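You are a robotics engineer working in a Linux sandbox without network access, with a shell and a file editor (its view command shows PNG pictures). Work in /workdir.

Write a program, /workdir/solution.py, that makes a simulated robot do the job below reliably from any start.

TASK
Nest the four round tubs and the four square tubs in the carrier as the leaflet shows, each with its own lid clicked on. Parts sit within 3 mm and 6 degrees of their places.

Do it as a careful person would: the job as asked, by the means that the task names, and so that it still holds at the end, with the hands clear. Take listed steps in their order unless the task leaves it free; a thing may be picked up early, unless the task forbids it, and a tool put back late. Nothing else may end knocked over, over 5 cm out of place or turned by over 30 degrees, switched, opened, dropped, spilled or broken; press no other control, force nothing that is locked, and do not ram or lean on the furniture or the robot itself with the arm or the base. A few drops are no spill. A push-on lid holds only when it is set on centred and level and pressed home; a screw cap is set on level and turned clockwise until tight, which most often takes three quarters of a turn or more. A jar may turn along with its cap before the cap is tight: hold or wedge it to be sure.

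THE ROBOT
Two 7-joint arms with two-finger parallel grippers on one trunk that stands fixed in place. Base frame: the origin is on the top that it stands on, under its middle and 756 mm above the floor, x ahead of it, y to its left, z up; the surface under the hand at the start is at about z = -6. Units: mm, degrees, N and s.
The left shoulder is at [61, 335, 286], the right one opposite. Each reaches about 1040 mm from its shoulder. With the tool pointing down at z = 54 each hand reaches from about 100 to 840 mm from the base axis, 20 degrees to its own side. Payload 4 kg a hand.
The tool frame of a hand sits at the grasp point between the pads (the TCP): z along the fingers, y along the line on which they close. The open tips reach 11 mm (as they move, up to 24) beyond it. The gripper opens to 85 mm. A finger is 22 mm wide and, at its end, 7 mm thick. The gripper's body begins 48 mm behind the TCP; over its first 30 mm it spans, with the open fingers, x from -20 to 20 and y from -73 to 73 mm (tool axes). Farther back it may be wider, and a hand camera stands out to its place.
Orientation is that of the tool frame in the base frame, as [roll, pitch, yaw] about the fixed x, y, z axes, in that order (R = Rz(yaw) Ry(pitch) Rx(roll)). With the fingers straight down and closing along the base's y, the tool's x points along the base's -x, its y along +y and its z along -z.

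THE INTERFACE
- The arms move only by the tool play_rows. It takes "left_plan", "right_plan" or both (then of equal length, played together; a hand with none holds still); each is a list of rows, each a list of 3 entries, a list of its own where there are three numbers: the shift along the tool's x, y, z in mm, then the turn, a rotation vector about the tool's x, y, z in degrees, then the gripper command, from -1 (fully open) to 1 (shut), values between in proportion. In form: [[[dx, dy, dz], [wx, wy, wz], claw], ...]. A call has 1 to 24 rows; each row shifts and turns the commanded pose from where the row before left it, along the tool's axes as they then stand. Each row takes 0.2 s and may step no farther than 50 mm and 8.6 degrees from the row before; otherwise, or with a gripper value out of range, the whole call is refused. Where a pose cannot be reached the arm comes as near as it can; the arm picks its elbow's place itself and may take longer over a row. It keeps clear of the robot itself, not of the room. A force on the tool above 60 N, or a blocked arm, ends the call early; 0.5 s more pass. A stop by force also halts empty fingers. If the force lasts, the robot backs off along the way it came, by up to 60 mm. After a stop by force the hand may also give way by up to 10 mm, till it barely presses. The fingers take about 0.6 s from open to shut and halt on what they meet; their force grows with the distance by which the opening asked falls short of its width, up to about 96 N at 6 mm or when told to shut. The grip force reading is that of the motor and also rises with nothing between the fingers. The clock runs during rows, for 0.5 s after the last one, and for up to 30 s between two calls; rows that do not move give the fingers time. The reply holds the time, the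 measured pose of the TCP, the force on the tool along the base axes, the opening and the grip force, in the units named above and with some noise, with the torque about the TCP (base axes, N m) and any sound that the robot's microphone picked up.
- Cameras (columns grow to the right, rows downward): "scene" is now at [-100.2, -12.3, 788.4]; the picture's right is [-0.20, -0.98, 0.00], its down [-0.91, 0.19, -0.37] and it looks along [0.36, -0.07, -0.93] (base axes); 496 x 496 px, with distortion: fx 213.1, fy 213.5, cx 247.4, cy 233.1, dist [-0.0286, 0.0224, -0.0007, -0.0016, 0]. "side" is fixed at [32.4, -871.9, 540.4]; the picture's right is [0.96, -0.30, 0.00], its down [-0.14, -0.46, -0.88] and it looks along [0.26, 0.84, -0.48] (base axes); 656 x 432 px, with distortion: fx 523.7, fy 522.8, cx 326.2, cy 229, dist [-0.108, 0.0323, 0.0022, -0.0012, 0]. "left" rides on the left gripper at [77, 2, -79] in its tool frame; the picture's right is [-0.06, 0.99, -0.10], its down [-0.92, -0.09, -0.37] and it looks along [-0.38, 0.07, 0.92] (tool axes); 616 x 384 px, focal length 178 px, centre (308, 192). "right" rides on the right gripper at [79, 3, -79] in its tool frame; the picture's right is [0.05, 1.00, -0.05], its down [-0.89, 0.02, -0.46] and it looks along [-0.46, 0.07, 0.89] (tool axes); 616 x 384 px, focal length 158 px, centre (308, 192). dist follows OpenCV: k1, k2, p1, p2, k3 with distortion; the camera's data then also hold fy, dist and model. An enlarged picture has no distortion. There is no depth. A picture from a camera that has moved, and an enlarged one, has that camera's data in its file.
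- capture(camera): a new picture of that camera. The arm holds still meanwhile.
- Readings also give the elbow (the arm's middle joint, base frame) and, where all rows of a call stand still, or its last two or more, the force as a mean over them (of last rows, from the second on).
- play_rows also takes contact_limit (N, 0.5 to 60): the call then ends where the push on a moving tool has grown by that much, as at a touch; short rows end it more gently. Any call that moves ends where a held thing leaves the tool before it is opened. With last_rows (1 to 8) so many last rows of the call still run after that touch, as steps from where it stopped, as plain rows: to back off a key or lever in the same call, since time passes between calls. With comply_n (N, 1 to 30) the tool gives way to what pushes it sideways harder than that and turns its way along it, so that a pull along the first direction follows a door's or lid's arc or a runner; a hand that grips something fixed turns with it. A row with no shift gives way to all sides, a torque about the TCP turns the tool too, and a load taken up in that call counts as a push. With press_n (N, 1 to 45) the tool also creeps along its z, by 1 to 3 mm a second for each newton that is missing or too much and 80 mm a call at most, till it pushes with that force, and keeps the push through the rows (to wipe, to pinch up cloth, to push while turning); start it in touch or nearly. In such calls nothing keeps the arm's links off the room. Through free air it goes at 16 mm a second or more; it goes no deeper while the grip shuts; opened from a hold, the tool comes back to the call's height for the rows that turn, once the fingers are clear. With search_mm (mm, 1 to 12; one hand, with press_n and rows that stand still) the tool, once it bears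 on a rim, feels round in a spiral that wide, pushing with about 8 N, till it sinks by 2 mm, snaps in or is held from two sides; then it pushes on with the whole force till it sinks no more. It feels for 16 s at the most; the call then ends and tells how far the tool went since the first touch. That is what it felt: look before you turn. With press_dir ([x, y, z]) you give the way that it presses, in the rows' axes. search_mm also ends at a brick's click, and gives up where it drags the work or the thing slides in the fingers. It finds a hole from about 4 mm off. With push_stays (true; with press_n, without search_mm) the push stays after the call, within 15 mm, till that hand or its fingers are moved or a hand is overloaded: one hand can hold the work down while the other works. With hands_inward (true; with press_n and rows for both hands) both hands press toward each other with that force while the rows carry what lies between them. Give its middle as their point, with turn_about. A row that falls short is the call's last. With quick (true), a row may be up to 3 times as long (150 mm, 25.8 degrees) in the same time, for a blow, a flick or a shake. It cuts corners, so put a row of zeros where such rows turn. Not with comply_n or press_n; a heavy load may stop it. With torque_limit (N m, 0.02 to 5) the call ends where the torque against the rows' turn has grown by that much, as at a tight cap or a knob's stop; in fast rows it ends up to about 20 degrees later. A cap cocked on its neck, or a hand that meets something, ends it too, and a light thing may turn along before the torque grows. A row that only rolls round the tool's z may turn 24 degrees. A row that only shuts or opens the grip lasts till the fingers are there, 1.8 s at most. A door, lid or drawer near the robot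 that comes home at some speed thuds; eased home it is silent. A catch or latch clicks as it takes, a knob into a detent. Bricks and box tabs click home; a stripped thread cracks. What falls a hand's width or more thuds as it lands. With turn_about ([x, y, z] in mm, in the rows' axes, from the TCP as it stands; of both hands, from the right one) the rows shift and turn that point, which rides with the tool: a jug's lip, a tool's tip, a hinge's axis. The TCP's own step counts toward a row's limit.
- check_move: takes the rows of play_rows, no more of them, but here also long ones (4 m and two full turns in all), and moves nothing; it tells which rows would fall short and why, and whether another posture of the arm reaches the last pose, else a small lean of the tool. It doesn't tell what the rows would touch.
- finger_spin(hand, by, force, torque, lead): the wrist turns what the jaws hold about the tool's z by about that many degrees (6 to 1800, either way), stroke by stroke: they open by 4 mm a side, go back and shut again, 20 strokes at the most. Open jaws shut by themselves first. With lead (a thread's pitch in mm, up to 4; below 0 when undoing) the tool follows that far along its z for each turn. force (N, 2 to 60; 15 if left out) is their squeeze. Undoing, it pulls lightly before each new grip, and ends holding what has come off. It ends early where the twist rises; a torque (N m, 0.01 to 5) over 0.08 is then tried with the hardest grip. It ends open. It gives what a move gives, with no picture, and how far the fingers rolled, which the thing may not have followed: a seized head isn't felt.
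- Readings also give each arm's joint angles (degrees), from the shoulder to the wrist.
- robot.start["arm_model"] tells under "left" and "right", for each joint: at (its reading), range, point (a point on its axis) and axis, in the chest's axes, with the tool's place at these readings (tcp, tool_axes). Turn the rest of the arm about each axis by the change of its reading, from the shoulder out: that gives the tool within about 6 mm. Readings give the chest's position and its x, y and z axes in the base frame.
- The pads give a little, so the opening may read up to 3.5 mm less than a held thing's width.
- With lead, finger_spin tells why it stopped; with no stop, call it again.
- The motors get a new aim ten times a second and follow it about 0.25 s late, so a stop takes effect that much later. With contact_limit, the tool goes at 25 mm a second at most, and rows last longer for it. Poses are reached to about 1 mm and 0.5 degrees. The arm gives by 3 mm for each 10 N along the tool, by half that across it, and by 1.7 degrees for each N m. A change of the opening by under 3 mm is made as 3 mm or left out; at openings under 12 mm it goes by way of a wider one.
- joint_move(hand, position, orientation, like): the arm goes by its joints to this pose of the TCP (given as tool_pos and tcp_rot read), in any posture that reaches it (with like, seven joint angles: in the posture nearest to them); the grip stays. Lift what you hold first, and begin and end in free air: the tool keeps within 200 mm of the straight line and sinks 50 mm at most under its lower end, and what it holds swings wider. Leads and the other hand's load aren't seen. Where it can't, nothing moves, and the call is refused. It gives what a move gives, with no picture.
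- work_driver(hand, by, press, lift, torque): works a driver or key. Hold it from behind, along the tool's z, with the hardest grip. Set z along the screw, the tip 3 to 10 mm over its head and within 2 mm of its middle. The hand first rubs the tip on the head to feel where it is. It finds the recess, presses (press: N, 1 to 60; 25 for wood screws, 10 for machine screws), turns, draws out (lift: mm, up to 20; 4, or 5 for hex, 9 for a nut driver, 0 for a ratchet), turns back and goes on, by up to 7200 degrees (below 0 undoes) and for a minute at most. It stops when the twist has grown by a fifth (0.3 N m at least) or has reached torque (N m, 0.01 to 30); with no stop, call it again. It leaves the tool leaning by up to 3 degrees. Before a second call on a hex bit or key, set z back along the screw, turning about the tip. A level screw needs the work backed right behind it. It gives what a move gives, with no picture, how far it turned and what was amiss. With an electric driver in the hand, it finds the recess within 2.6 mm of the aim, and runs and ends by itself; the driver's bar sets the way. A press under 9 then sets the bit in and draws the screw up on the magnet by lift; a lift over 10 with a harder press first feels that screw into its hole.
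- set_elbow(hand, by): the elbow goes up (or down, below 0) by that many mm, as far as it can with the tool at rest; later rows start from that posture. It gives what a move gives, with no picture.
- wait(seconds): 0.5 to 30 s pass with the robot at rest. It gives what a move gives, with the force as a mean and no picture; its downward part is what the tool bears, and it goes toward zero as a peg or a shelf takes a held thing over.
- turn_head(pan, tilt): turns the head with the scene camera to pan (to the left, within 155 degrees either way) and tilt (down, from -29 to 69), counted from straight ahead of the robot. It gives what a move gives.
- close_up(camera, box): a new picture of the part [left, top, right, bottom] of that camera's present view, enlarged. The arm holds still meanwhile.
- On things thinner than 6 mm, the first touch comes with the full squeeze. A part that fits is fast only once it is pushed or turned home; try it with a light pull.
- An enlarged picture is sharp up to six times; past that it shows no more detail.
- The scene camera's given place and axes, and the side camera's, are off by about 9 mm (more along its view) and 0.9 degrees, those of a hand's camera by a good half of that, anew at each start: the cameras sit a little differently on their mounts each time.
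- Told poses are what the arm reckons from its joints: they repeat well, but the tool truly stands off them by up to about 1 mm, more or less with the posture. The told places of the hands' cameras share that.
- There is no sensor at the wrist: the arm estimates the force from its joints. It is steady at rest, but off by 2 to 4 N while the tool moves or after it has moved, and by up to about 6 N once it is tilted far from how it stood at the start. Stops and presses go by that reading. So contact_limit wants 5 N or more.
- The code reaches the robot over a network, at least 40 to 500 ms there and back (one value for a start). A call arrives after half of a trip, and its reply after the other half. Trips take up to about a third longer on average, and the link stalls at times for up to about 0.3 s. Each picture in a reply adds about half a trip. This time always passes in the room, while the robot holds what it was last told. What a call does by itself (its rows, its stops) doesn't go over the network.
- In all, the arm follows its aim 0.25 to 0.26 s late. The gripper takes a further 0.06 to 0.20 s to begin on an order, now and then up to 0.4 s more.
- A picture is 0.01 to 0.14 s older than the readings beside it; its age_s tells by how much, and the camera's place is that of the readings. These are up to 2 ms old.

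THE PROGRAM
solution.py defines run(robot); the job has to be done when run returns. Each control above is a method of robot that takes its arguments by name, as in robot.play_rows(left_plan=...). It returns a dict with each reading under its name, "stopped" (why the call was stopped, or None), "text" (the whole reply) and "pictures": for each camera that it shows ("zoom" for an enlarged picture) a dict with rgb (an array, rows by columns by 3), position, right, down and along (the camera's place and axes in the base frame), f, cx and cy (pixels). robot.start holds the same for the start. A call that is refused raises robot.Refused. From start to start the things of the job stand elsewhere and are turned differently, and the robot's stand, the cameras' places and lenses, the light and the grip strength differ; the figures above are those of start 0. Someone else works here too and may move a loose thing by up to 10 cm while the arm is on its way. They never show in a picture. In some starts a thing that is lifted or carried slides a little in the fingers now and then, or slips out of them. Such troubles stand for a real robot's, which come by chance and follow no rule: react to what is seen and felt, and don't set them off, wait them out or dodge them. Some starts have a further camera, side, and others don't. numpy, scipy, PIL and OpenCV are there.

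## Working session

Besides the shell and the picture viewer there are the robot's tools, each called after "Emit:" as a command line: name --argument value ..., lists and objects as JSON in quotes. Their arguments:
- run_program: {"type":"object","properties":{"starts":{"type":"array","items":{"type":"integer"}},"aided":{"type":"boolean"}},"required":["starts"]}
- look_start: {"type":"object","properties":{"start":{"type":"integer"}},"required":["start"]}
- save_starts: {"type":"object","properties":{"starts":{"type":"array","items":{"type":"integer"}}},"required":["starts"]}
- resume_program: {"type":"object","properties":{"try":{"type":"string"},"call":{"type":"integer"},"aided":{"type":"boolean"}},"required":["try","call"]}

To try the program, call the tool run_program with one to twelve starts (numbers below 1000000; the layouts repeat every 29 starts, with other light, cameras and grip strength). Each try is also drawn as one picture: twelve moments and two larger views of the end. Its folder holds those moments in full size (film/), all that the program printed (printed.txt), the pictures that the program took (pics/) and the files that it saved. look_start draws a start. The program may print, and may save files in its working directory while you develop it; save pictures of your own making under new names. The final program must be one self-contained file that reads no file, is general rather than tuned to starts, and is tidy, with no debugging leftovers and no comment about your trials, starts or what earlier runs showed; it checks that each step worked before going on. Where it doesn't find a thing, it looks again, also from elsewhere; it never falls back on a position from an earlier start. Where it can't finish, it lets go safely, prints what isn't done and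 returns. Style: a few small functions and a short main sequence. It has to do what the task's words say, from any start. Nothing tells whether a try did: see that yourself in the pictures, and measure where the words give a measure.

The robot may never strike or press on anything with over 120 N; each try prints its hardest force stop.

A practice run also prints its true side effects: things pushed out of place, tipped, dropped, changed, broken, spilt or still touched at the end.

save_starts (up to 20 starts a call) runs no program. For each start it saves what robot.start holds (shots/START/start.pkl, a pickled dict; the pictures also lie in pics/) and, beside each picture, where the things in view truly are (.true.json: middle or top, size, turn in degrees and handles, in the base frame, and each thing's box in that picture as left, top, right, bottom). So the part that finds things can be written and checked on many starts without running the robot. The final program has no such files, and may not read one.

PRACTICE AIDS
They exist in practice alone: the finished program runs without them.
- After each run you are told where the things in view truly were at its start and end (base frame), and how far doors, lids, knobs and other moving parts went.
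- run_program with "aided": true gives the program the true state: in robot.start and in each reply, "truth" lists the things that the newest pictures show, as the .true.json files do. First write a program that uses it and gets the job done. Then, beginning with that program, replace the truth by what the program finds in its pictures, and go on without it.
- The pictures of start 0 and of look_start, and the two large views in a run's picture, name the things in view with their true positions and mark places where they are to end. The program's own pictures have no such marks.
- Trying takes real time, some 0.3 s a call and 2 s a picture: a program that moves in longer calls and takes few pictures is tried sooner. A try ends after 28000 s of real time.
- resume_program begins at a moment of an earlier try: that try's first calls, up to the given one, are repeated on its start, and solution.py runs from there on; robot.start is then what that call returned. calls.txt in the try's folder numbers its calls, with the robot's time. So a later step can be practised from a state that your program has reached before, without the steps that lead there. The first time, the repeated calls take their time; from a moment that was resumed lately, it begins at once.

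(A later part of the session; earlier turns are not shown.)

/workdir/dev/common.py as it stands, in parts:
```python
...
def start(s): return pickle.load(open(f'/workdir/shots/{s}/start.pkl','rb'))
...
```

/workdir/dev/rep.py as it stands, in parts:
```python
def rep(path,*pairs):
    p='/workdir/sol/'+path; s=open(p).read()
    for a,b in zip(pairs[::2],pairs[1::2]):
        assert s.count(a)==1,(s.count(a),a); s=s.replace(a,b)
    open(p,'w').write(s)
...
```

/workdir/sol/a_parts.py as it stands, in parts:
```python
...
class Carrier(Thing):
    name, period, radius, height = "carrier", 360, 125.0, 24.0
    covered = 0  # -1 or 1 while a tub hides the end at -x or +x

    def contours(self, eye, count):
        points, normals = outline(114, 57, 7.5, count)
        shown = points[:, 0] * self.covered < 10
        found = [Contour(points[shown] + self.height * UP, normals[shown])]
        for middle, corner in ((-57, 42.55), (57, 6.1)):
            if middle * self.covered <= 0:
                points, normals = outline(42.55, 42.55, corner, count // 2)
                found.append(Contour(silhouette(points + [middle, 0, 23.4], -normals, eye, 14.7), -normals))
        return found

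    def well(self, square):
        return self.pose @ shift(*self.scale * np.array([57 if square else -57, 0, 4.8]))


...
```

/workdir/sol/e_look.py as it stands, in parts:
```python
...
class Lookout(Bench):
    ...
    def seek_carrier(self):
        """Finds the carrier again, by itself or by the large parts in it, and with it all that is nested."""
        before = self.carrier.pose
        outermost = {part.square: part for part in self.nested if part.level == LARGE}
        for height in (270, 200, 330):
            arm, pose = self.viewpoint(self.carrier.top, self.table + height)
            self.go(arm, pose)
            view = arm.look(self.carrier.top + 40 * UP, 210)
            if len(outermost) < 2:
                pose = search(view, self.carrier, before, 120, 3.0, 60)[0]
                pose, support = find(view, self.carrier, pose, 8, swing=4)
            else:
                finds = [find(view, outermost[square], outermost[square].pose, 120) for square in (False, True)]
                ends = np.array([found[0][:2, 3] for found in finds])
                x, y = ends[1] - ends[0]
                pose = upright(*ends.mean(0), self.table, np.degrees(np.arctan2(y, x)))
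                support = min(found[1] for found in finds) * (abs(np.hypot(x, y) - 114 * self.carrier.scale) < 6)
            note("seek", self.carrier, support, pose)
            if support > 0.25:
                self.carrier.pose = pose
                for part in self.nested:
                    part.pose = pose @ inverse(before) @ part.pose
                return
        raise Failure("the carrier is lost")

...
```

```bash
cd /workdir && cat sol/f_job.py; cat dev/hook.py; cat dev/build.sh
```

```text
# ---------------------------------------------------------------- handling things

ATTEMPTS = 6
CENTRED, ALIGNED = 1.4, 2.5  # how far a part may be off its place, and turned


class Job(Lookout):
    def deepest(self, part, tool, opening):
        """The lowest TCP height at which the fingers' links clear the large tub's rim."""
        outer = self.tubs[part.square]
        if part is outer or outer not in self.nested or apart(outer.pose, tool) > 20:
            return -np.inf
        return outer.top[2] + tip_beyond(opening) - np.interp(outer.room(LINK_WIDE) - opening / 2, *LINK_PROFILE)

    def grasp(self, arm, part, heading, lean=0.0):
        """From above the part, takes hold of it."""
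        grip = part.grip(part.pose, heading, lean)
        arm.settle(shift(0, 0, part.bite_at(lean) + 8) @ grip, within=1.2)
        grip = at_height(grip, max(grip[2, 3], self.deepest(part, grip, max(arm.opening, part.holding))))
        arm.lower_freely(grip)
        arm.settle(grip, within=1.0)
        arm.jaws(part.holding)
        if isinstance(part, Lid) and abs(arm.width - KNOB * part.scale) > 3.5:
            arm.jaws(part.loose(part in self.nested))
            raise Trouble("the knob is not between the fingers")
        arm.load, arm.held = part, inverse(arm.pose) @ part.pose
        arm.held[1, 3] = 0.0

    def let_go(self, arm):
        part, arm.load = arm.load, None
        part.pose = arm.pose @ arm.held
        arm.jaws(part.loose(part in self.nested))
        arm.lift(20)

    def pick_up(self, part, move):
        arm, turn_in_hand = move.arm, move.take_heading - yaw_of(part.pose)
        arm.jaws(part.loose())
        self.go(arm, shift(0, 0, HOVER) @ part.grip(part.pose, move.take_heading, move.lean))
        self.see_loose(arm, part)
        for _ in range(3):
            arm.settle(shift(0, 0, 28) @ part.grip(part.pose, yaw_of(part.pose) + turn_in_hand, move.lean), within=2.0)
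            if self.see_loose(arm, part) < 2:
                break
        self.grasp(arm, part, yaw_of(part.pose) + turn_in_hand, move.lean)
        arm.lift(15)
        arm.rise(self.cruise(part))
        self.see_held(arm)

    @staticmethod
    def goal_for(arm, pose):
        """Where the tool is when its load is at a pose."""
        return arm.load.turned_like(pose, arm.pose @ arm.held) @ inverse(arm.held)

    def set_down(self, arm, goal):
        """Lowers the load straight to just above its goal, aims, and sets it down as far as the hand fits."""
        lowest = self.deepest(arm.load, goal, arm.opening)
        near = max(goal[2, 3] + (9 if isinstance(arm.load, Lid) else 3), lowest)
        arm.lower_freely(at_height(arm.pose, near))
        arm.settle(at_height(goal, near))
        if isinstance(arm.load, Lid):
            if not arm.lower(shift(0, 0, -6) @ goal, step=2.0):
                raise Trouble("there is nothing under it")
        elif lowest < near:
            arm.lower(at_height(goal, max(goal[2, 3] - 0.5, lowest)), step=2.0)

    def put_aside(self, arm, spot, heading, lean):
        self.go(arm, shift(0, 0, HOVER) @ arm.load.grip(spot, heading, lean))
        self.see_held(arm)
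        goal = self.goal_for(arm, spot)
        arm.settle(shift(0, 0, 20) @ goal, within=2.0)
        self.set_down(arm, goal)
        self.let_go(arm)

    def peer(self, arm, part, heading, lean=0.0):
        """Brings the camera above the part's nest and measures it."""
        self.go(arm, self.vantage(arm, self.place_of(part)[:3, 3], self.cruise(arm.load), [heading], lean=lean)[0])
        self.see_nest(arm, part)

    def put_in(self, arm, heading, lean):
        """Brings the load down the middle of the tub around its place, then onto its place."""
        part, clicks = arm.load, arm.clicks
        self.peer(arm, part, heading, lean)
        self.see_held(arm)
        place, outer = self.place_of(part), self.tubs[part.square]
        mouth = self.carrier.top[2] if part is outer else outer.top[2]
        shaft = place if part.level == LARGE else self.in_view(part)[part.level - 1].pose
        self.go(arm, self.goal_for(arm, at_height(shaft, mouth + 15)))
        self.check_nest(arm)
        self.see_held(arm)
        arm.settle(self.goal_for(arm, at_height(shaft, mouth + 4)))
        self.set_down(arm, self.goal_for(arm, place))
        note("down", part.name, arm.pose[:3, 3] - self.goal_for(arm, place)[:3, 3])
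        if isinstance(part, Lid):
            self.press_home(arm, clicks)
        self.nested.append(part)
        self.let_go(arm)

    @staticmethod
    def press_home(arm, clicks):
        """Presses harder and harder until the lid clicks."""
        for force in (10, 15, 21, 28, 36, 45):
            if arm.clicks == clicks:
                arm.play([np.eye(4)] * 4, press_n=force)
                note("press", force)
        if arm.clicks == clicks:
            raise Trouble("it does not click")

    def astray(self, part):
        """How far a nested part is off its place, as a share of what is allowed."""
        error = inverse(part.turned_like(self.place_of(part), part.pose)) @ part.pose
        note("error", part.name, error[:2, 3], yaw_of(error))
        return max(np.linalg.norm(error[:2, 3]) / CENTRED, abs(yaw_of(error)) / ALIGNED)

    def shift_over(self, arm, part, lean):
        """Lifts a nested part by a hair and sets it down in the middle."""
        heading = self.best_heading(arm, part, part.pose, lean, in_nest=True)[1]
        arm.jaws(part.loose(in_nest=True))
        self.go(arm, shift(0, 0, 105 - part.rise - part.height) @ part.grip(part.pose, heading, lean))
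        self.grasp(arm, part, heading, lean)
        goal = self.goal_for(arm, self.place_of(part))
        arm.lift(2.5)
        arm.settle(shift(0, 0, 2.5) @ goal, within=0.5)
        arm.lower(goal, step=2.0)
        self.let_go(arm)

    def nudge(self, arm, tub):
        """The hand does not get deep enough to hold a nested tiny tub, but its shut tips can push it from inside."""
        def tool(pose, heading):
            return tool_pose(apply(pose, tub.height * tub.scale * UP), heading, beyond=tip_beyond(0) - 4)

        place = self.place_of(tub)
        way = (place - tub.pose)[:3, 3]
        headings = [heading for heading in tub.headings(place)
                    if self.awkwardness(arm, tool(place, heading), place) < np.inf]
        heading = max(headings, key=lambda heading: abs(tool(place, heading)[:3, 0] @ way))
        start = tool(tub.pose, heading)
        ahead = start[:3, 0] @ way
        arm.jaws(0)
        self.go(arm, shift(0, 0, 70) @ start)
        arm.settle(shift(0, 0, 62) @ start)
        arm.lower(start)
        down = arm.pose
        arm.line(down @ shift(ahead + np.sign(ahead) * (tub.room(2 * PAD_THICK) - PAD_WIDE / 2), 0, 0), step=2.0)
        arm.line(down)

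    def centre(self, part):
        """Looks at the nest with the part in it, and corrects what sits off."""
        arm, lean, heading = self.stance(part)
        for _ in range(5):
            self.peer(arm, part, heading, lean)
            around = self.in_view(part)[1:-1] if isinstance(part, Tub) else []
            worst = next((tub for tub in around if self.astray(tub) > 1.6), part)
            if self.astray(worst) < 1:
                return
            if worst.level == TINY and isinstance(worst, Tub):
                self.nudge(arm, worst)
            else:
                self.shift_over(arm, worst, lean)

    def carry(self, part):
        """Carries a part to its nest or, where one arm can't do that, to a spot on the way."""
        move = self.plan(part)
        if move is None:
            raise Failure(f"no hand gets the {part.name} to its place")
        note("move", part.name, move.cost, move.arm.name, move.lean, move.take_heading, move.put_heading, move.spot is not None)
        self.make_room(move.arm, [part.pose, self.place_of(part) if move.spot is None else move.spot])
        self.pick_up(part, move)
        if move.spot is None:
            self.put_in(move.arm, move.put_heading, move.lean)
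        else:
            self.put_aside(move.arm, move.spot, move.put_heading, move.lean)

    def empty_hand(self, arm):
        """Lets go of a nested part, and puts any other back on a tray."""
        if arm.load in self.nested:
            self.let_go(arm)
        elif arm.load:
            arm.rise(self.cruise(arm.load))
            self.see_held(arm)
            lean = np.degrees(np.arcsin(arm.held[0, 2]))
            options = [(*self.best_heading(arm, arm.load, spot, lean), spot) for spot in self.free_spots(arm.load)]
            _, heading, spot = min(options, key=lambda option: option[0] + apart(option[2], arm.pose) / 100)
            self.put_aside(arm, spot, heading, lean)

    def take_stock(self, part):
        """After a mishap, empties the hands and finds out where the carrier and the part are."""
        for arm in self.arms:
            persist(part.name, lambda: self.empty_hand(arm))
        self.seek_carrier()
        self.seek(part)
        in_nest = np.linalg.norm((part.pose - self.place_of(part))[:3, 3]) < 9
        counts = in_nest and (isinstance(part, Tub) or part in self.nested)
        self.nested = [other for other in self.nested if other is not part] + ([part] if counts else [])

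    def fit(self, part):
        while part not in self.nested:
            self.carry(part)
        self.centre(part)
        self.done.append(part)

    def next_part(self):
        """The leaflet's steps take a round and a square part each; of the two, the easier one goes first."""
        first = len(self.done) // 2 * 2
        pair = [part for part in self.parts[first:first + 2] if part not in self.done]
        return min(pair, key=lambda part: getattr(self.plan(part), "cost", np.inf))

    def clear_hands(self):
        """Sets down whatever is still held, and lifts both hands away."""
        for arm in self.arms:
            if arm.load:
                arm.lower(at_height(arm.pose, self.table))
                self.let_go(arm)
            arm.rise(self.table + 260)


def persist(name, step, recover=lambda: None):
    """Does a step; after a mishap it recovers and begins the step anew."""
    for attempt in range(ATTEMPTS):
        try:
            if attempt:
                recover()
            return step()
        except Trouble as trouble:
            print(f"{name}: {trouble}")
            note("TROUBLE", name, trouble)
    raise Failure(f"{name}: too many mishaps")


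def run(robot):
    job = Job(robot)
    try:
        for arm in job.arms:
            arm.jaws(0)
        persist("calibration", job.calibrate_cameras)
        persist("survey", job.survey)
        while len(job.done) < len(job.parts):
            part = job.next_part()
            persist(part.name, lambda: job.fit(part), lambda: job.take_stock(part))
    except (Failure, robot.Refused) as failure:
        print(f"Stopped, {failure}. Not done:", ", ".join(part.name for part in job.parts if part not in job.done))
    job.clear_hands()

# ================= development recorder (never part of the final program)
import pickle as _pickle, time as _time, traceback as _tb, sys as _sys
class _Rec:
    def __init__(s,robot):
        s._r=robot; s.start=robot.start; s.Refused=robot.Refused; s.shots=[]; s.last=dict(robot.start); s.truth={t['name']:t for t in robot.start.get('truth',[])}; s.n=0; s.log=open('moves.txt','w')
    def __getattr__(s,name):
        f=getattr(s._r,name)
        def call(**k):
            r=f(**k); s.n+=1
            st=[]; fr=_sys._getframe(1); part=None
            while fr and fr.f_code.co_name!='run':
                st.append(fr.f_code.co_name)
                if part is None and hasattr(fr.f_locals.get('part'),'name'): part=fr.f_locals['part'].name
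                fr=fr.f_back
            if 'truth' in r: s.truth.update({t['name']:t for t in r['truth']})
            if 'time_s' in r:
                s.last=r
                h=k.get('hand') or ('left' if 'left_plan' in k else 'right')
                extra=[l for l in r['text'].split('\n') if not l.startswith(('left_','right_','chest','head','time','left joints','right joints'))]
                extra=[e.replace("the force on the tool changed by as much as was asked; the commanded pose now lies on the row's line, as far along as the tool got",'CONTACT') for e in extra]
                t=s.truth.get(part)
                line=f"{s.n} {r['time_s']} {h[0]} {'<'.join(x for x in st if x not in('play','follow'))[:50]} {r[h+'_tool_pos']} {r[h+'_tcp_rot']} F{r[h+'_wrist_force']} w{r[h+'_gripper_width']} ez{r[h+'_elbow'][2]:.0f} q7 {r[h+'_joint angles'][6]:.0f} {(t['centre'],t['yaw'],t['tilt']) if t else ''} {extra or ''}".replace(', ',',').replace('.0,',',')
                print(line,file=s.log,flush=True)
                if any('CONTACT' not in e and e!='heard: snap' and 'mean' not in e and 'stops so far' not in e for e in extra): print('!',line)
            for key,p in r.get('pictures',{}).items():
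                q={a:b for a,b in p.items() if a!='rgb'}; q['png']=cv2.imencode('.png',p['rgb'])[1]; h=k.get('camera'); q['hand']=h; q['call']=s.n; q['stack']=st; q['part']=part
                if h in('left','right'): q['tp']=s.last[h+'_tool_pos']; q['trot']=s.last[h+'_tcp_rot']; q['width']=s.last[h+'_gripper_width']
                q['truth']=dict(s.truth); q['error']=getattr(_sys._getframe(1).f_locals.get('self'),'camera_error',np.zeros(6)).copy()
                s.shots.append(q)
            return r
        return call
def note(*a):
    out=[]; th=None; pose=None
    for x in a:
        if isinstance(x,Thing): th=x; pose=x.pose; out.append(x.name)
        elif isinstance(x,np.ndarray) and x.shape==(4,4): pose=x
        elif isinstance(x,np.ndarray): out.append(str(np.round(x,1).tolist()).replace(' ',''))
        elif isinstance(x,(float,np.floating)): out.append('%.2f'%x)
        else: out.append(str(x))
    if th is not None and pose is not None:
        t=_R.truth.get('tub carrier' if th.name=='carrier' else th.name); c=apply(pose,UP*th.height*th.scale/2)
        out.append('at'+str(np.round(c,1).tolist()).replace(' ',''))
        if t: out.append('ERR'+str(np.round(c-t['centre'],1).tolist()).replace(' ','')+(' a%.1f'%wrap(yaw_of(pose)-t['yaw'],th.period) if th.period else '')+(' TILT%s'%t['tilt'] if t['tilt'] else ''))
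    line=f'{_R.n} '+' '.join(out); print('#',line,file=_R.log,flush=True)
_run=run
def run(robot):
    global _R
    _R=_Rec(robot); t0=_time.time(); c0=_time.process_time()
    try: _run(_R)
    except Exception: print(_tb.format_exc()); raise
    finally:
        if _R.truth:
            T=_R.truth; c=T['tub carrier']; P=upright(*c['centre'][:2],c['foot_top_z'][0],c['yaw']); sc=c['size'][0]/228; out=[]
            for sq in (0,1):
                for th in [x for lv in range(4) for x in (Tub(lv,sq),Lid(Tub(lv,sq)))]:
                    t=T.get(th.name)
                    if t:
                        e=apply(inverse(P),t['centre'])-np.array([57 if sq else -57,0,4.8+th.rise+th.height/2])*sc; a=wrap(t['yaw']-c['yaw'],90)*sq
                        out.append('%.1f'%np.hypot(*e[:2])+('z%.0f'%e[2] if abs(e[2])>1.4 else '')+('a%.0f'%a if abs(a)>2 else ''))
            print('END',' '.join(out))
        _pickle.dump(_R.shots,open('shots.pkl','wb')); print('real %.0f cpu %.0f pics %d'%(_time.time()-t0,_time.process_time()-c0,len(_R.shots)))
#!/bin/sh
# dev build: with recorder and notes. "final": without.
cd /workdir
if [ "$1" = final ]; then cat sol/*.py | grep -v '^ *note(' > solution.py; else cat sol/*.py dev/hook.py > solution.py; fi
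python3 -m py_compile solution.py && wc -l solution.py
```

```bash
cd /workdir && ls runs | tail -12 && cat dev/log.py dev/drift.py dev/press.py dev/rep.py dev/load.py dev/offline.py dev/exp.sh && ls exp && cat exp/base.py
```

```text
011_start9
012_start0
012_start1
012_start13
012_start2
012_start9
014_start0
014_start1
014_start13
014_start2
014_start20
014_start9
import sys,re
run,a,b=sys.argv[1],int(sys.argv[2]),int(sys.argv[3]); only=len(sys.argv)>4
for l in open(f'/workdir/runs/{run}/moves.txt'):
    n=int(l.lstrip('# ').split()[0])
    if a<=n<=b and (l[0]=='#' or not only):
        if l[0]!='#':
            w=l.split(' ',4); st=[x for x in w[3].split('<') if x not in('line','go','carry','fit')][:2]; l=' '.join([w[0],w[2],'<'.join(st),re.sub(r' ez\d+ q7 \S+|\[?.stops so far[^\]]*\]','',w[4])])
        print(l.rstrip()[:210])
exec(open('/workdir/dev/load.py').read())
# drift.py RUN : offsets (carrier axes) of the nested tubs at each picture after a change
for run in sys.argv[1:]:
    S=pickle.load(open(f'/workdir/runs/{run}/shots.pkl','rb')); sc=true_scale(S[0]['truth']); last=None; print(run)
    for q in S:
        if 'see_nest' not in q['stack']: continue
        T=q['truth']; c=T['tub carrier']; out=[]; P=upright(*c['centre'][:2],0,c['yaw'])
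        for sq in (0,1):
            w=apply(P,[(57 if sq else -57)*sc,0,0]); L=np.array(T[Tub(0,sq).name]['centre'])
            for lv in range(4):
                e=(np.array(T[Tub(lv,sq).name]['centre'])-(L if lv else w))[:2]
                out.append('%+.0f%+.0f'%tuple(e) if abs(e).max()<10 else '    ')
            out.append('|')
        line=' '.join(out).replace('+0',' 0').replace('-0',' 0')+str(c['centre'][:2])
        if line!=last: print('%4d %-18s %s %s'%(q['call'],q['part'],'after ' if 'centre' in q['stack'] else 'before',line))
        last=line
import re,numpy as np,sys,glob
np.set_printoptions(precision=2,suppress=True,linewidth=200)
def rows(run):
    for l in open(f'{run}/moves.txt'):
        if l[0]=='#': continue
        w=l.split(' '); yield dict(n=int(w[0]),h=w[2],st=w[3],p=np.array(eval(w[4]),float),F=np.array(eval(w[6][1:]),float),ez=float(w[8][2:]),snap='snap' in l,l=l)
if __name__=='__main__':
  D=[]
  for run in sorted(glob.glob('/workdir/runs/014*')):
    R=list(rows(run))
    for i,r in enumerate(R):
        if r['st'].startswith('press') and not R[i-1]['st'].startswith('press'):
            j=i
            while R[j+1]['st'].startswith('press'): j+=1
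            if not R[j]['snap'] or j-i<2: continue
            a,b,c=R[i-1],R[j],R[j+2]; u=a['p'][:2]-[61,335 if r['h']=='l' else -335]; rad=np.linalg.norm(u); u/=rad; t=np.array([-u[1],u[0]])
            dF=b['F']-R[i-2]['F']; d=b['p']-a['p']; depth=b['p'][2]-(c['p'][2]-20)
            D.append([int(run.split('start')[1]),rad,a['p'][2],a['ez'],dF[2],dF[:2]@u,dF[:2]@t,d[:2]@u,d[:2]@t,depth if c['F'][2]<2 else np.nan])
  D=np.array(D); D=D[np.argsort(D[:,1])]; print('start rad z ez Fz Fr Ft dr dt depth'); print(np.round(D,1))
def rep(path,*pairs):
    p='/workdir/sol/'+path; s=open(p).read()
    for a,b in zip(pairs[::2],pairs[1::2]):
        assert s.count(a)==1,(s.count(a),a); s=s.replace(a,b)
    open(p,'w').write(s)
def cut(path,a,b,new):
    p='/workdir/sol/'+path; s=open(p).read(); assert s.count(a)==1,(s.count(a),a)
    i=s.index(a); j=s.index(b,i+len(a)) if b else len(s)
    open(p,'w').write(s[:i]+new+s[j:])
import sys,glob; sys.path.insert(0,'/workdir/dev')
from common import *
for _f in sorted(glob.glob('/workdir/sol/*.py')): exec(compile(open(_f).read(),_f,'exec'))
np.set_printoptions(precision=2,suppress=True,linewidth=200)
def make(name,scale=1):
    if 'carrier' in name: t=Carrier()
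    else:
        a,b,c=name.split(); t=Tub(SIZES.index(a),b=='square'); t=t if c=='tub' else Lid(t)
    t.scale=scale; return t
def tpose(t,th): return upright(*t['centre'][:2],(t['centre'][2]+sum(t['foot_top_z']))/3-th.height*th.scale/2,t['yaw'])
def draw(v,th,pose,sc=1.5,sight=True,gain=1.3):
    im=cv2.resize(np.clip(v.rgb*gain,0,255).astype(np.uint8),None,fx=sc,fy=sc,interpolation=cv2.INTER_CUBIC)
    s=Sighting(v,th,pose,1.5)
    for p,q,w in zip(v.project(apply(pose,s.points*th.scale)),s.pixels,s.weights):
        if abs(p).max()<5000:
            cv2.circle(im,tuple((p*sc).astype(int)),1 if sc>1 else 0,(255,0,0),-1)
            if w>.1 and sight: cv2.circle(im,tuple((q*sc).astype(int)),0,(0,255,0),-1)
    return im
def geofit(ALL,keys,its=3):
  for it in range(its):
    SS=[Sighting(v,C,C.pose,1.5) for v,C in ALL]
    def f(x):
        G.update(zip(keys,x)); out=[]
        for s in SS:
            s.points=np.concatenate([c.points for c in s.thing.contours_from(s.view,s.thing.pose,120)]); out.append(s.misfit(s.thing.pose,.3))
        return np.concatenate(out)
    r=least_squares(f,[G[k] for k in keys]); f(r.x); print(keys,r.x,np.mean([s.support(s.thing.pose) for s in SS]))
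def true_scale(T):
    ss=np.arange(.88,1.12,.0002); ok=np.zeros(len(ss))
    for n,t in T.items():
        if not n.endswith(('tub','lid','carrier')): continue
        th=make(n); nom=[228,114,24] if 'carrier' in n else [2*th.half,2*th.half,th.height]
        if 'lid' in n: continue
        for a,b in zip(nom,t['size']): ok+=abs(a*ss-b)<=.501
    return ss[ok==ok.max()].mean()
def hovers(starts=(0,2,5,6,10,13,24)):
    cal=pickle.load(open('/tmp/cal.pkl','rb')); out=[]
    for st in starts:
        S=shots(f'009_start{st}')[2:]; T=S[0]['truth']; s=true_scale(truth(st)); cy=T['tub carrier']['centre'][1]
        for i,h in enumerate(('left','right')):
            Q=[q for q in S if q['hand']==h][10:]
            N=[n for n,t in T.items() if 'carrier' not in n and (t['centre'][1]>cy)==(i==0)]
            zs=np.mean([tpose(T[n],make(n,s))[2,3] for n in N])
            for q,n in zip(Q,N):
                th=make(n,s); th.true=th.pose=at_height(tpose(T[n],th),zs); th.st=st; th.h=h; out.append((View(q,cal[st,h][0]),th))
    return out
def shot_at(run,call,_C={}):
    if run not in _C: _C[run]=pickle.load(open(f'/workdir/runs/{run}/shots.pkl','rb'))
    q=dict(min(_C[run],key=lambda q:abs(q['call']-call))); q['rgb']=cv2.imdecode(q['png'],1); q['scale']=true_scale(_C[run][0]['truth']); return q
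exec(open('/workdir/dev/load.py').read())
import time
class Fake:
    def __init__(s,n): s.start=start(n)
    def capture(s,camera): return s.start
def bench_for(n):
    B=Bench(Fake(n)); T=truth(n); s=true_scale(T)
    for t in B.parts+[B.carrier]:
        t.scale=s; k='tub carrier' if t is B.carrier else t.name
        if k in T: t.pose=tpose(T[k],t)
    B.table=B.carrier.pose[2,3]; B.tray=B.table+21; P=B.parts; B.parts=[p for p in P if p.pose is not None]; B.mark_work_area(); B.parts=P; return B
if __name__=='__main__':
  for n in (map(int,sys.argv[1:]) if sys.argv[1:] else range(29)):
    B=bench_for(n); out=[]; t0=time.time()
    for k in range(0,16,2):
        pair=[p for p in B.parts[k:k+2] if p.pose is not None]
        for p in sorted(pair,key=lambda p:getattr(B.plan(p),'cost',1e9)):
            w=''
            for i in range(3):
                m=B.plan(p)
                if m is None: w+='NONE'; break
                w+=m.arm.name[0]+(f'{m.lean:+d}' if m.lean else '')+(f'({m.cost:.0f})' if m.cost>8 and m.spot is None else '')
                pass
                if m.spot is None: break
                p.pose=m.spot; w+='>'
            out.append(w)
        for p in B.parts[k:k+2]: p.pose=B.place_of(p); B.nested.append(p)
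    print(n,' '.join(out),'t%.0f'%(time.time()-t0))
#!/bin/sh
cd /workdir; cat sol/*.py exp/base.py exp/$1.py dev/hook.py > solution.py; python3 -m py_compile solution.py && echo built $1
base.py
ctrl1.py
grip1.py

def make(name,scale=1):
    if 'carrier' in name: t=Carrier()
    else:
        a,b,c=name.split(); t=Tub(SIZES.index(a),b=='square'); t=t if c=='tub' else Lid(t)
    t.scale=scale; return t
def tpose(t,th): return upright(*t['centre'][:2],(t['centre'][2]+sum(t['foot_top_z']))/3-th.height*th.scale/2,t['yaw'])
def true_scale(T):
    ss=np.arange(.88,1.12,.0002); ok=np.zeros(len(ss))
    for n,t in T.items():
        if not n.endswith(('tub','carrier')): continue
        th=make(n); nom=[228,114,24] if 'carrier' in n else [2*th.half,2*th.half,th.height]
        for a,b in zip(nom,t['size']): ok+=abs(a*ss-b)<=.501
    return ss[ok==ok.max()].mean()
def aided_job(robot):
    J=Job(robot); T=robot.truth; s=true_scale(T)
    for t in J.parts+[J.carrier]:
        t.scale=s; k='tub carrier' if t is J.carrier else t.name
        if k in T: t.pose=tpose(T[k],t)
    J.table=J.carrier.pose[2,3]; J.tray=np.mean([t.pose[2,3] for t in J.tubs])
    J.parts=[p for p in J.parts if p.pose is not None]
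    for p in J.parts: p.pose=at_height(p.pose,J.tray)
    J.mark_work_area()
    for a in J.arms: a.jaws(0)
    return J
```

```bash
cd /workdir && grep -n "large round lid" runs/014_start0/moves.txt | head -3; n=$(grep -n "move large round lid" runs/014_start0/moves.txt | head -1 | cut -d: -f1); sed -n "${n},$((n+50))p" runs/014_start0/moves.txt | cut -c1-230
```

```text
58:# 62 survey large round lid 0.72 at[239.6,-389.7,26.4] ERR[-0.4,-0.7,0.4]
793:# 653 move large round lid 21.61 left 6 285.00 320.85 True
801:# 661 see large round lid 0.73 at[239.7,-389.4,26.6] ERR[-0.3,-0.4,0.6]
# 653 move large round lid 21.61 left 6 285.00 320.85 True
654 792.7 r travel<make_room<carry<fit<<lambda><persist [67.2,-578.8,328.1] [179.9,-0.1,-86.3] F[0.2,-0.4,-1.7] w26.4 ez702 q7 5 ([240,-389,26.0],-7,0) 
655 793.5 r travel<make_room<carry<fit<<lambda><persist [60.3,-589.2,332.5] [179.8,-0.4,-90.0] F[-1.1,-0.3,-0.7] w26.4 ez703 q7 2 ([240,-389,26.0],-7,0) 
656 794.3 l jaws<pick_up<carry<fit<<lambda><persist [127.6,580.4,330.2] [180,0.1,74.9] F[-0.2,-0.1,1.1] w26.4 ez595 q7 -58 ([240,-389,26.0],-7,0) 
657 799.9 l travel<go<pick_up<carry<fit<<lambda><persist [175.9,159.1,250.0] [179.8,-2.8,9.5] F[-0.5,-0.5,1.1] w26.8 ez698 q7 -75 ([240,-389,26.0],-7,0) 
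658 805.3 l travel<go<pick_up<carry<fit<<lambda><persist [232.3,-328.4,157.5] [-179.9,-5.3,-65.8] F[-0.5,-0.7,0.3] w26.8 ez528 q7 -11 ([240,-389,26.0],-7,0) 
659 806.9 l travel<go<pick_up<carry<fit<<lambda><persist [239.7,-387,145.4] [179.7,-6,-74.7] F[-0.4,0.1,0.8] w26.8 ez436 q7 -2 ([240,-389,26.0],-7,0) 
660 807.9 l line<settle<travel<go<pick_up<carry<fit<<lambda><p [239.1,-387.1,105.0] [-179.8,-6.1,-75.3] F[1.6,-0.2,1.4] w26.8 ez435 q7 -2 ([240,-389,26.0],-7,0) 
# 661 see large round lid 0.73 at[239.7,-389.4,26.6] ERR[-0.3,-0.4,0.6]
662 809.0 l line<settle<pick_up<carry<fit<<lambda><persist [239.1,-387.9,82.3] [-179.8,-6,-74.9] F[0.3,-1.8,-0.1] w26.4 ez429 q7 -2 ([240,-389,26.0],-7,0) 
# 663 see large round lid 0.66 at[239.8,-388.8,24.7] ERR[-0.2,0.2,-1.3]
664 810.0 l line<settle<grasp<pick_up<carry<fit<<lambda><persi [240.4,-386.4,67.8] [179.7,-5.9,-75.3] F[-2.5,-1.1,1.5] w26.8 ez425 q7 -1 ([240,-389,26.0],-7,0) 
665 810.8 l line<settle<grasp<pick_up<carry<fit<<lambda><persi [238.4,-386.4,67.0] [-179.8,-6.1,-74.8] F[-2.2,-1.2,1.0] w26.8 ez428 q7 -2 ([240,-389,26.0],-7,0) 
666 811.6 l line<settle<grasp<pick_up<carry<fit<<lambda><persi [239.2,-387.2,67.2] [-179.8,-6,-74.8] F[-2.9,-1.1,0.8] w26.4 ez425 q7 -2 ([240,-389,26.0],-7,0) 
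667 813.0 l line<lower<lower_freely<grasp<pick_up<carry<fit<<l [239.1,-386.7,51.8] [179.7,-5.8,-75.2] F[-1,-0.6,1.7] w26.4 ez420 q7 -2 ([240,-389,26.0],-7,0) 
668 814.2 l jaws<grasp<pick_up<carry<fit<<lambda><persist [239.1,-386.7,52.1] [179.7,-5.8,-75.2] F[-0.9,-0.6,2.0] w15.6 ez420 q7 -2 ([239,-389,26.0],-7,0) 
669 815.2 l line<lift<pick_up<carry<fit<<lambda><persist [239.1,-386.5,66.9] [179.7,-5.8,-75.3] F[-1.8,-1,0.3] w15.6 ez424 q7 -2 ([239,-389,40.0],-7,0) 
670 816.8 l line<rise<pick_up<carry<fit<<lambda><persist [238.7,-383.9,160.0] [179.7,-5.8,-75.2] F[0.6,0.5,-0.9] w15.6 ez439 q7 -1 ([239,-387,134.0],-7,0) 
# 671 held large round lid 0.70 0.70 0.24 [-0.2,-0.6,2.1] at[238.9,-386.7,134.7] ERR[-0.1,0.3,0.7]
672 821.1 l travel<go<put_aside<carry<fit<<lambda><persist [338.9,135.1,158.4] [179.9,-6,-39.1] F[-1.9,-1.8,0.7] w15.6 ez696 q7 8 ([341,133,132.0],29,0) 
673 822.1 l line<settle<travel<go<put_aside<carry<fit<<lambda> [338.4,136.4,101.8] [179.8,-6.1,-39.2] F[-2,-0.1,1.5] w15.6 ez680 q7 12 ([341,134,75.0],29,0) 
# 674 held large round lid 0.65 0.65 0.04 [0.1,0.0,-0.5] at[340.4,134.3,76.0] ERR[-0.6,0.3,1.0]
675 823.1 l line<settle<put_aside<carry<fit<<lambda><persist [338.3,135.9,69.8] [179.9,-5.9,-39.2] F[0.8,-0.7,0.5] w15.6 ez666 q7 13 ([341,134,43.0],29,0) 
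676 824.3 l line<lower<lower_freely<set_down<put_aside<carry<f [338.8,135.8,59.5] [179.8,-5.9,-39.2] F[-0.7,0.5,0.3] w15.6 ez660 q7 13 ([341,134,33.0],29,0) 
677 825.1 l line<settle<set_down<put_aside<carry<fit<<lambda>< [337.8,136.3,59.3] [179.8,-5.9,-39.2] F[-1.2,0.4,0.1] w15.6 ez660 q7 13 ([340,134,32.0],29,0) 
678 827.0 l line<lower<set_down<put_aside<carry<fit<<lambda><p [338.7,136.4,52.0] [179.8,-5.9,-39.2] F[-1.1,-1.2,1.3] w15.6 ez656 q7 14 ([341,134,26.0],29,0) ['stopped in row 6 (left hand): CONTACT']
679 828.0 l jaws<let_go<put_aside<carry<fit<<lambda><persist [338.7,136.4,51.9] [179.8,-5.9,-39.2] F[-1.3,-1.2,1.0] w26.0 ez656 q7 14 ([341,134,26.0],29,0) 
680 829.2 l line<lift<let_go<put_aside<carry<fit<<lambda><pers [338.4,136.8,71.7] [179.8,-5.9,-39.2] F[0.9,-0.6,-0.2] w26.0 ez667 q7 13 ([341,134,26.0],29,0) 
# 680 move large round lid 0.94 left 0 321.01 299.50 False
681 830.1 l jaws<pick_up<carry<fit<<lambda><persist [338.6,136.7,71.7] [179.8,-5.9,-39.2] F[0.9,-0.6,-0.2] w26.0 ez667 q7 13 ([341,134,26.0],29,0) 
682 831.4 l line<rise<travel<go<pick_up<carry<fit<<lambda><per [338.3,137,145.9] [179.9,-6,-39.2] F[-1.4,-0.8,-1.2] w26.0 ez694 q7 10 ([341,134,26.0],29,0) 
683 832.2 l travel<go<pick_up<carry<fit<<lambda><persist [341,133.9,145.6] [180,0.2,-39.1] F[-1.8,-1.5,0.5] w26.0 ez686 q7 8 ([341,134,26.0],29,0) 
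684 833.2 l line<settle<travel<go<pick_up<carry<fit<<lambda><p [340.1,134.7,103.8] [180,0.2,-39.1] F[-0.8,-0.6,1.2] w26.0 ez673 q7 9 ([341,134,26.0],29,0) 
# 685 see large round lid 0.69 at[340.6,134.0,26.2] ERR[-0.4,0.0,0.2]
686 834.2 l line<settle<pick_up<carry<fit<<lambda><persist [340.3,133.4,81.2] [180,0.2,-38.5] F[-1.4,0.5,0.7] w26.0 ez663 q7 9 ([341,134,26.0],29,0) 
# 687 see large round lid 0.61 at[340.9,134.0,26.2] ERR[-0.1,-0.0,0.2]
688 835.5 l line<settle<grasp<pick_up<carry<fit<<lambda><persi [341.1,134.7,70.5] [179.8,-0.2,-39.2] F[-0.3,-1.2,1.9] w26.0 ez659 q7 10 ([341,134,26.0],29,0) 
689 836.9 l line<lower<lower_freely<grasp<pick_up<carry<fit<<l [341.3,133.6,53.4] [179.9,-0.2,-39.2] F[-0.8,-0.9,2.1] w26.0 ez649 q7 10 ([341,134,26.0],29,0) 
690 838.6 l jaws<grasp<pick_up<carry<fit<<lambda><persist [341.3,133.5,53.3] [-179.7,0,-39.2] F[-1.1,-0.9,2.2] w15.6 ez649 q7 10 ([341,134,26.0],29,0) 
691 839.7 l line<lift<pick_up<carry<fit<<lambda><persist [340.7,133.1,68.6] [-179.7,0,-39.2] F[0,-0.4,-0.1] w15.6 ez657 q7 9 ([340,134,41.0],30,0) 
692 841.3 l line<rise<pick_up<carry<fit<<lambda><persist [341,133.2,158.8] [-179.7,0,-39.2] F[0.8,-1.2,0.7] w15.6 ez689 q7 7 ([340,134,132.0],30,0) 
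# 693 held large round lid 0.67 0.67 0.20 [-0.7,-0.5,0.4] at[340.0,133.3,132.1] ERR[-0.0,-0.7,1.1]
694 843.1 l travel<go<peer<put_in<carry<fit<<lambda><persist [248.3,21.4,160.6] [179.7,-0.1,-60.5] F[-1.2,-0.2,-0.1] w15.6 ez685 q7 2 ([248,22,133.0],8,1) 
# 695 nest large round tub 0.56 0.74 at[287.3,-45.4,40.5] ERR[0.3,-0.4,-0.5]
# 696 held large round lid 0.64 0.63 0.70 [-0.1,0.5,0.1] at[247.4,22.2,133.8] ERR[-0.6,0.2,0.8] TILT1
697 844.6 l travel<go<put_in<carry<fit<<lambda><persist [288.4,-45.6,158.3] [-179.9,0.1,-60.4] F[-0.8,-0.7,0.9] w15.6 ez660 q7 1 ([288,-45,131.0],8,0) 
698 845.4 l line<settle<travel<go<put_in<carry<fit<<lambda><pe [287.7,-46.2,136.5] [-179.9,-0.1,-60.4] F[0,-0.6,2.0] w15.6 ez654 q7 1 ([287,-45,109.0],8,0) 
# 699 check carrier 0.26 1.39 at[335.6,-75.1,5.4] ERR[-0.4,0.9,-0.6] a-0.0
# 700 held large round lid 0.63 0.63 0.31 [-0.4,0.5,0.1] at[286.7,-45.1,109.8] ERR[-0.3,-0.1,0.8]
701 846.6 l line<settle<put_in<carry<fit<<lambda><persist [288.7,-45.5,124.5] [-179.9,-0.1,-60.4] F[-0.1,-0.9,0.2] w15.6 ez650 q7 1 ([288,-45,97.0],8,0) 
702 847.5 l line<settle<put_in<carry<fit<<lambda><persist [288.3,-46.7,124.8] [-179.9,-0.1,-60.4] F[0,-1,-0.3] w15.6 ez650 q7 1 ([287,-46,97.0],8,0) 
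```

```bash
cd /workdir && grep -h " down " runs/014_*/moves.txt | grep lid | awk '{print $NF}' | tr '\n' ' '; echo; grep -h " check " runs/014_*/moves.txt | awk '{ if ($4=="carrier") printf "C%s/%s ", $5,$6; else printf "%s/%s ", $7,$8}'; echo; n=$(grep -m1 "other arm" runs/014_start13/moves.txt | cut -d' ' -f1); grep " r " runs/014_start13/moves.txt | awk -v n=$n '$1<n' | tail -1 | cut -c1-200; grep -m1 "other arm" runs/014_start13/moves.txt | cut -c1-500; grep -h -m1 "left the tool" runs/014_start2/moves.txt | cut -c1-500; python3 - <<'E'
import pickle
s=pickle.load(open('/workdir/shots/0/start.pkl','rb'))
for h in ('left','right'): print(h,s['arm_model'][h]['axis'],s['arm_model'][h]['at'])
E
```

```text
[0.0,-0.1,1.3] [0.1,-0.1,1.7] [-0.3,0.3,0.2] [-0.1,0.5,0.7] [-0.3,0.5,0.7] [0.2,-0.0,1.6] [0.3,-0.2,0.7] [-0.1,-0.1,2.2] [0.6,0.2,0.4] [0.4,-0.2,1.7] [-0.0,-0.3,1.7] [1.1,0.4,1.8] [0.3,0.5,0.2] [0.3,-0.7,1.6] [-0.2,-0.5,2.0] [0.0,0.1,1.9] [-0.3,-0.1,-2.6] [0.1,-0.2,0.6] [0.2,0.8,0.1] [0.1,-0.4,-0.2] [0.1,-0.5,-0.7] [0.2,0.4,-0.3] [0.1,0.3,1.0] [0.4,0.2,0.7] [-0.1,1.7,7.0] [1.1,0.2,0.6] [0.2,0.5,1.1] [-1.4,-0.3,7.1] [0.0,0.1,0.5] [0.2,-0.5,5.4] [0.7,-0.2,3.4] [0.1,0.9,1.3] [-0.2,0.6,0.0] [-0.1,-0.3,0.0] [0.2,0.2,0.2] [0.3,1.1,-0.2] [0.8,-0.4,1.2] [0.3,1.2,-0.1] [0.2,0.7,0.5] [-0.1,-0.3,0.0] [-0.2,-0.1,0.7] [0.2,0.4,0.9] [0.3,-0.4,0.7] [-0.1,-0.2,0.2] [-0.1,0.8,0.8] [0.1,-0.2,0.5] [0.7,-0.2,0.4] [0.5,-0.7,1.5] [0.2,0.5,0.4] [-0.3,-0.1,1.7] 
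C0.44/0.38 C0.23/0.60 0.44/0.89 0.38/0.81 0.42/0.70 0.45/0.58 0.52/0.04 0.45/0.60 0.39/0.50 0.45/0.98 0.46/0.31 0.35/0.70 0.26/1.10 0.22/4.77 C0.15/1.03 C0.26/1.39 C0.45/0.47 C0.29/0.80 0.47/0.82 0.30/0.69 0.45/0.53 0.42/0.50 0.44/0.48 0.46/0.77 0.50/0.36 0.47/0.67 0.48/0.57 0.38/0.79 0.29/0.72 0.26/1.26 C0.12/17.06 C0.14/19.41 C0.24/0.28 C0.39/1.15 0.39/0.21 0.42/0.12 0.45/0.23 0.49/0.40 0.55/0.16 0.47/0.57 0.37/0.86 0.50/0.32 0.35/0.27 0.54/0.38 0.23/0.64 0.22/4.56 C0.22/3.40 C0.12/0.50 C0.34/0.20 C0.33/0.95 0.38/0.55 0.43/0.51 0.49/0.57 0.46/0.34 0.58/0.77 0.50/0.43 0.47/0.50 0.48/0.38 0.40/0.48 0.47/0.20 0.47/0.51 0.27/1.56 0.27/3.65 0.24/0.82 0.29/0.47 C0.19/13.51 C0.39/0.20 C0.34/2.75 0.48/0.32 0.40/0.53 0.45/0.93 0.50/0.42 0.49/1.40 0.55/1.23 0.51/0.48 0.44/0.81 0.42/0.39 0.50/0.32 0.33/0.13 0.28/4.24 C0.08/14.55 C0.10/4.06 C0.22/0.26 C0.24/0.88 0.45/0.60 0.33/0.70 0.41/0.45 0.46/0.58 0.47/0.71 0.48/0.40 0.39/0.94 0.49/0.57 0.35/0.66 0.44/0.34 0.24/0.64 0.27/4.36 C0.08/8.29 C0.14/16.64 
496 867.8 r travel<make_room<carry<fit<<lambda><persist [59.2,-589.1,329.9] [179.9,0.2,-90.3] F[0.6,-0.1,0.6] w24.8 ez634 q7 -47 ([172,-379,27.0],131,0) 
501 886.8 l line<settle<travel<go<pick_up<carry<fit<<lambda><p [182,-382.2,134.0] [-179.8,-5.9,-139.0] F[0.6,-2.1,0.5] w24.8 ez411 q7 51 ([172,-379,27.0],131,0) ['left hand out of reach,approached as far as the arm can: row 1 (row 1: the arm would meet the other arm; short by 32.0 mm and 0.0 degrees)']
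490 834.4 r line<settle<set_down<put_in<carry<fit<<lambda><per [340.1,236.9,79.0] [179.9,-0.1,-18.7] F[-1.4,-0.6,-0.1] w10.0 ez502 q7 -98 ([341,234,42.0],-21,0) ['stopped in row 1 (right hand): the held thing left the tool; the commanded pose is now the measured one']
left [[0.0, 0.0, -1.0], [0.1278, 0.9918, 0.0], [0.3323, -0.0428, 0.9422], [0.5788, 0.798, -0.1678], [0.7914, -0.5993, -0.1204], [0.6037, 0.7972, 0.0003], [-0.0002, 0.0005, -1.0]] [7.34, 19.57, -30.06, 79.91, 9.75, 83.12, 142.85]
right [[0.0, 0.0, 1.0], [0.4518, 0.8921, 0.0], [-0.4448, 0.2252, -0.8669], [-0.5052, 0.7361, 0.4505], [-0.803, -0.5922, 0.0671], [-0.5935, 0.8048, 0.0002], [-0.0007, -0.0007, 1.0]] [-26.86, 29.9, -64.63, 80.47, 26.83, 86.1, 143.58]
```

```bash
cd /workdir && cp -r sol sol_014 && PYTHONPATH=dev python3 - <<'E'
from rep import *
# wells
rep('a_parts.py','''    covered = 0  # -1 or 1''','''    well_offset = 58.0
    covered = 0  # -1 or 1''',
'for middle, corner in ((-57, 42.55), (57, 6.1)):','for middle, corner in ((-self.well_offset, 42.55), (self.well_offset, 6.1)):',
'np.array([57 if square else -57, 0, 4.8])','np.array([self.well_offset * (1 if square else -1), 0, 4.8])')
rep('e_look.py','''                support = min(found[1] for found in finds) * (abs(np.hypot(x, y) - 114 * self.carrier.scale) < 6)
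''','''                fits = abs(np.hypot(x, y) / self.carrier.scale - 2 * Carrier.well_offset) < 6
                support = fits * min(found[1] for found in finds)
''')
E
sed -i 's/57 if sq else -57/58 if sq else -58/' dev/hook.py dev/drift.py
grep -n "58" sol/*.py dev/hook.py dev/drift.py | cut -c1-120; grep -h -E "^# [0-9]+ (find|cal|felt|see carrier)" runs/014_start{13,20}/moves.txt | head -30 | cut -c1-170
```

```text
sol/a_parts.py:54:    well_offset = 58.0
dev/hook.py:59:                        e=apply(inverse(P),t['centre'])-np.array([58 if sq else -58,0,4.8+th.rise+th.heig
dev/drift.py:9:            w=apply(P,[(58 if sq else -58)*sc,0,0]); L=np.array(T[Tub(0,sq).name]['centre'])
# 10 find carrier 0.76 at[349.1,-89.3,7.0] ERR[9.1,1.7,1.0] a1.0
# 24 cal carrier [5.3,1.9,-1.4,0.6,0.2,0.2] 0.61 0.93 at[340.7,-91.0,10.7] ERR[0.7,-0.0,4.7] a0.3
# 37 cal carrier [1.4,-1.1,10.8,-0.5,-0.2,-0.3] 0.59 0.93 at[340.8,-90.6,2.4] ERR[0.8,0.4,-3.6] a0.1
# 43 see carrier 0.27 at[335.0,-90.1,2.4] ERR[-5.0,0.9,-3.6] a0.0
# 43 felt 3.81 5.75
# 47 find carrier 0.77 at[340.4,-91.2,7.0] ERR[0.4,-0.2,1.0] a1.0
# 60 cal carrier [5.1,1.4,0.4,0.6,0.0,0.5] 0.62 0.93 at[340.8,-91.2,9.7] ERR[0.8,-0.2,3.7] a-0.1
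# 73 cal carrier [2.4,0.9,6.9,-0.6,-0.3,-0.3] 0.59 0.93 at[340.7,-90.6,6.7] ERR[0.7,0.4,0.7] a0.2
# 79 see carrier 0.45 at[340.1,-90.7,6.8] ERR[0.1,0.3,0.8] a-0.4
# 79 felt -0.36 0.68
# 79 cal carrier [5.0,-0.1,3.3,0.6,0.0,0.5] 0.62 0.93 at[340.8,-91.2,6.4] ERR[0.8,-0.2,0.4] a-0.1
# 79 cal carrier [2.4,0.8,7.2,-0.6,-0.3,-0.4] 0.59 0.93 at[340.7,-90.6,6.4] ERR[0.7,0.4,0.4] a0.2
# 114 see carrier 0.35 at[340.7,-91.5,6.4] ERR[0.7,-0.5,0.4] a0.2
# 144 see carrier 0.58 at[339.8,-91.1,6.4] ERR[-0.2,-0.1,0.4] a0.2
# 10 find carrier 0.82 at[250.5,333.9,7.0] ERR[-4.5,1.9,-1.0] a0.5
# 22 cal carrier [1.1,-0.3,2.1,0.3,0.1,0.4] 0.65 1.02 at[254.7,332.6,3.2] ERR[-0.3,0.6,-4.8] a-0.3
# 36 cal carrier [1.4,-5.5,6.0,0.2,-0.2,-0.6] 0.56 1.02 at[255.2,332.8,-1.1] ERR[0.2,0.8,-9.1] a-0.0
# 41 see carrier 0.57 at[255.6,333.2,-1.1] ERR[0.6,1.2,-9.1] a0.1
# 41 felt 9.06 0.60
# 41 cal carrier [1.2,1.4,-2.4,0.4,0.1,0.4] 0.65 1.02 at[254.7,332.6,8.0] ERR[-0.3,0.6,-0.0] a-0.3
# 41 cal carrier [0.7,-1.6,-2.2,0.2,-0.2,-0.7] 0.56 1.02 at[255.1,332.7,7.9] ERR[0.1,0.7,-0.1] a0.1
# 75 see carrier 0.55 at[254.8,332.8,7.9] ERR[-0.2,0.8,-0.1] a-0.2
# 104 see carrier 0.61 at[253.5,333.4,7.9] ERR[-1.5,1.4,-0.1] a0.1
```

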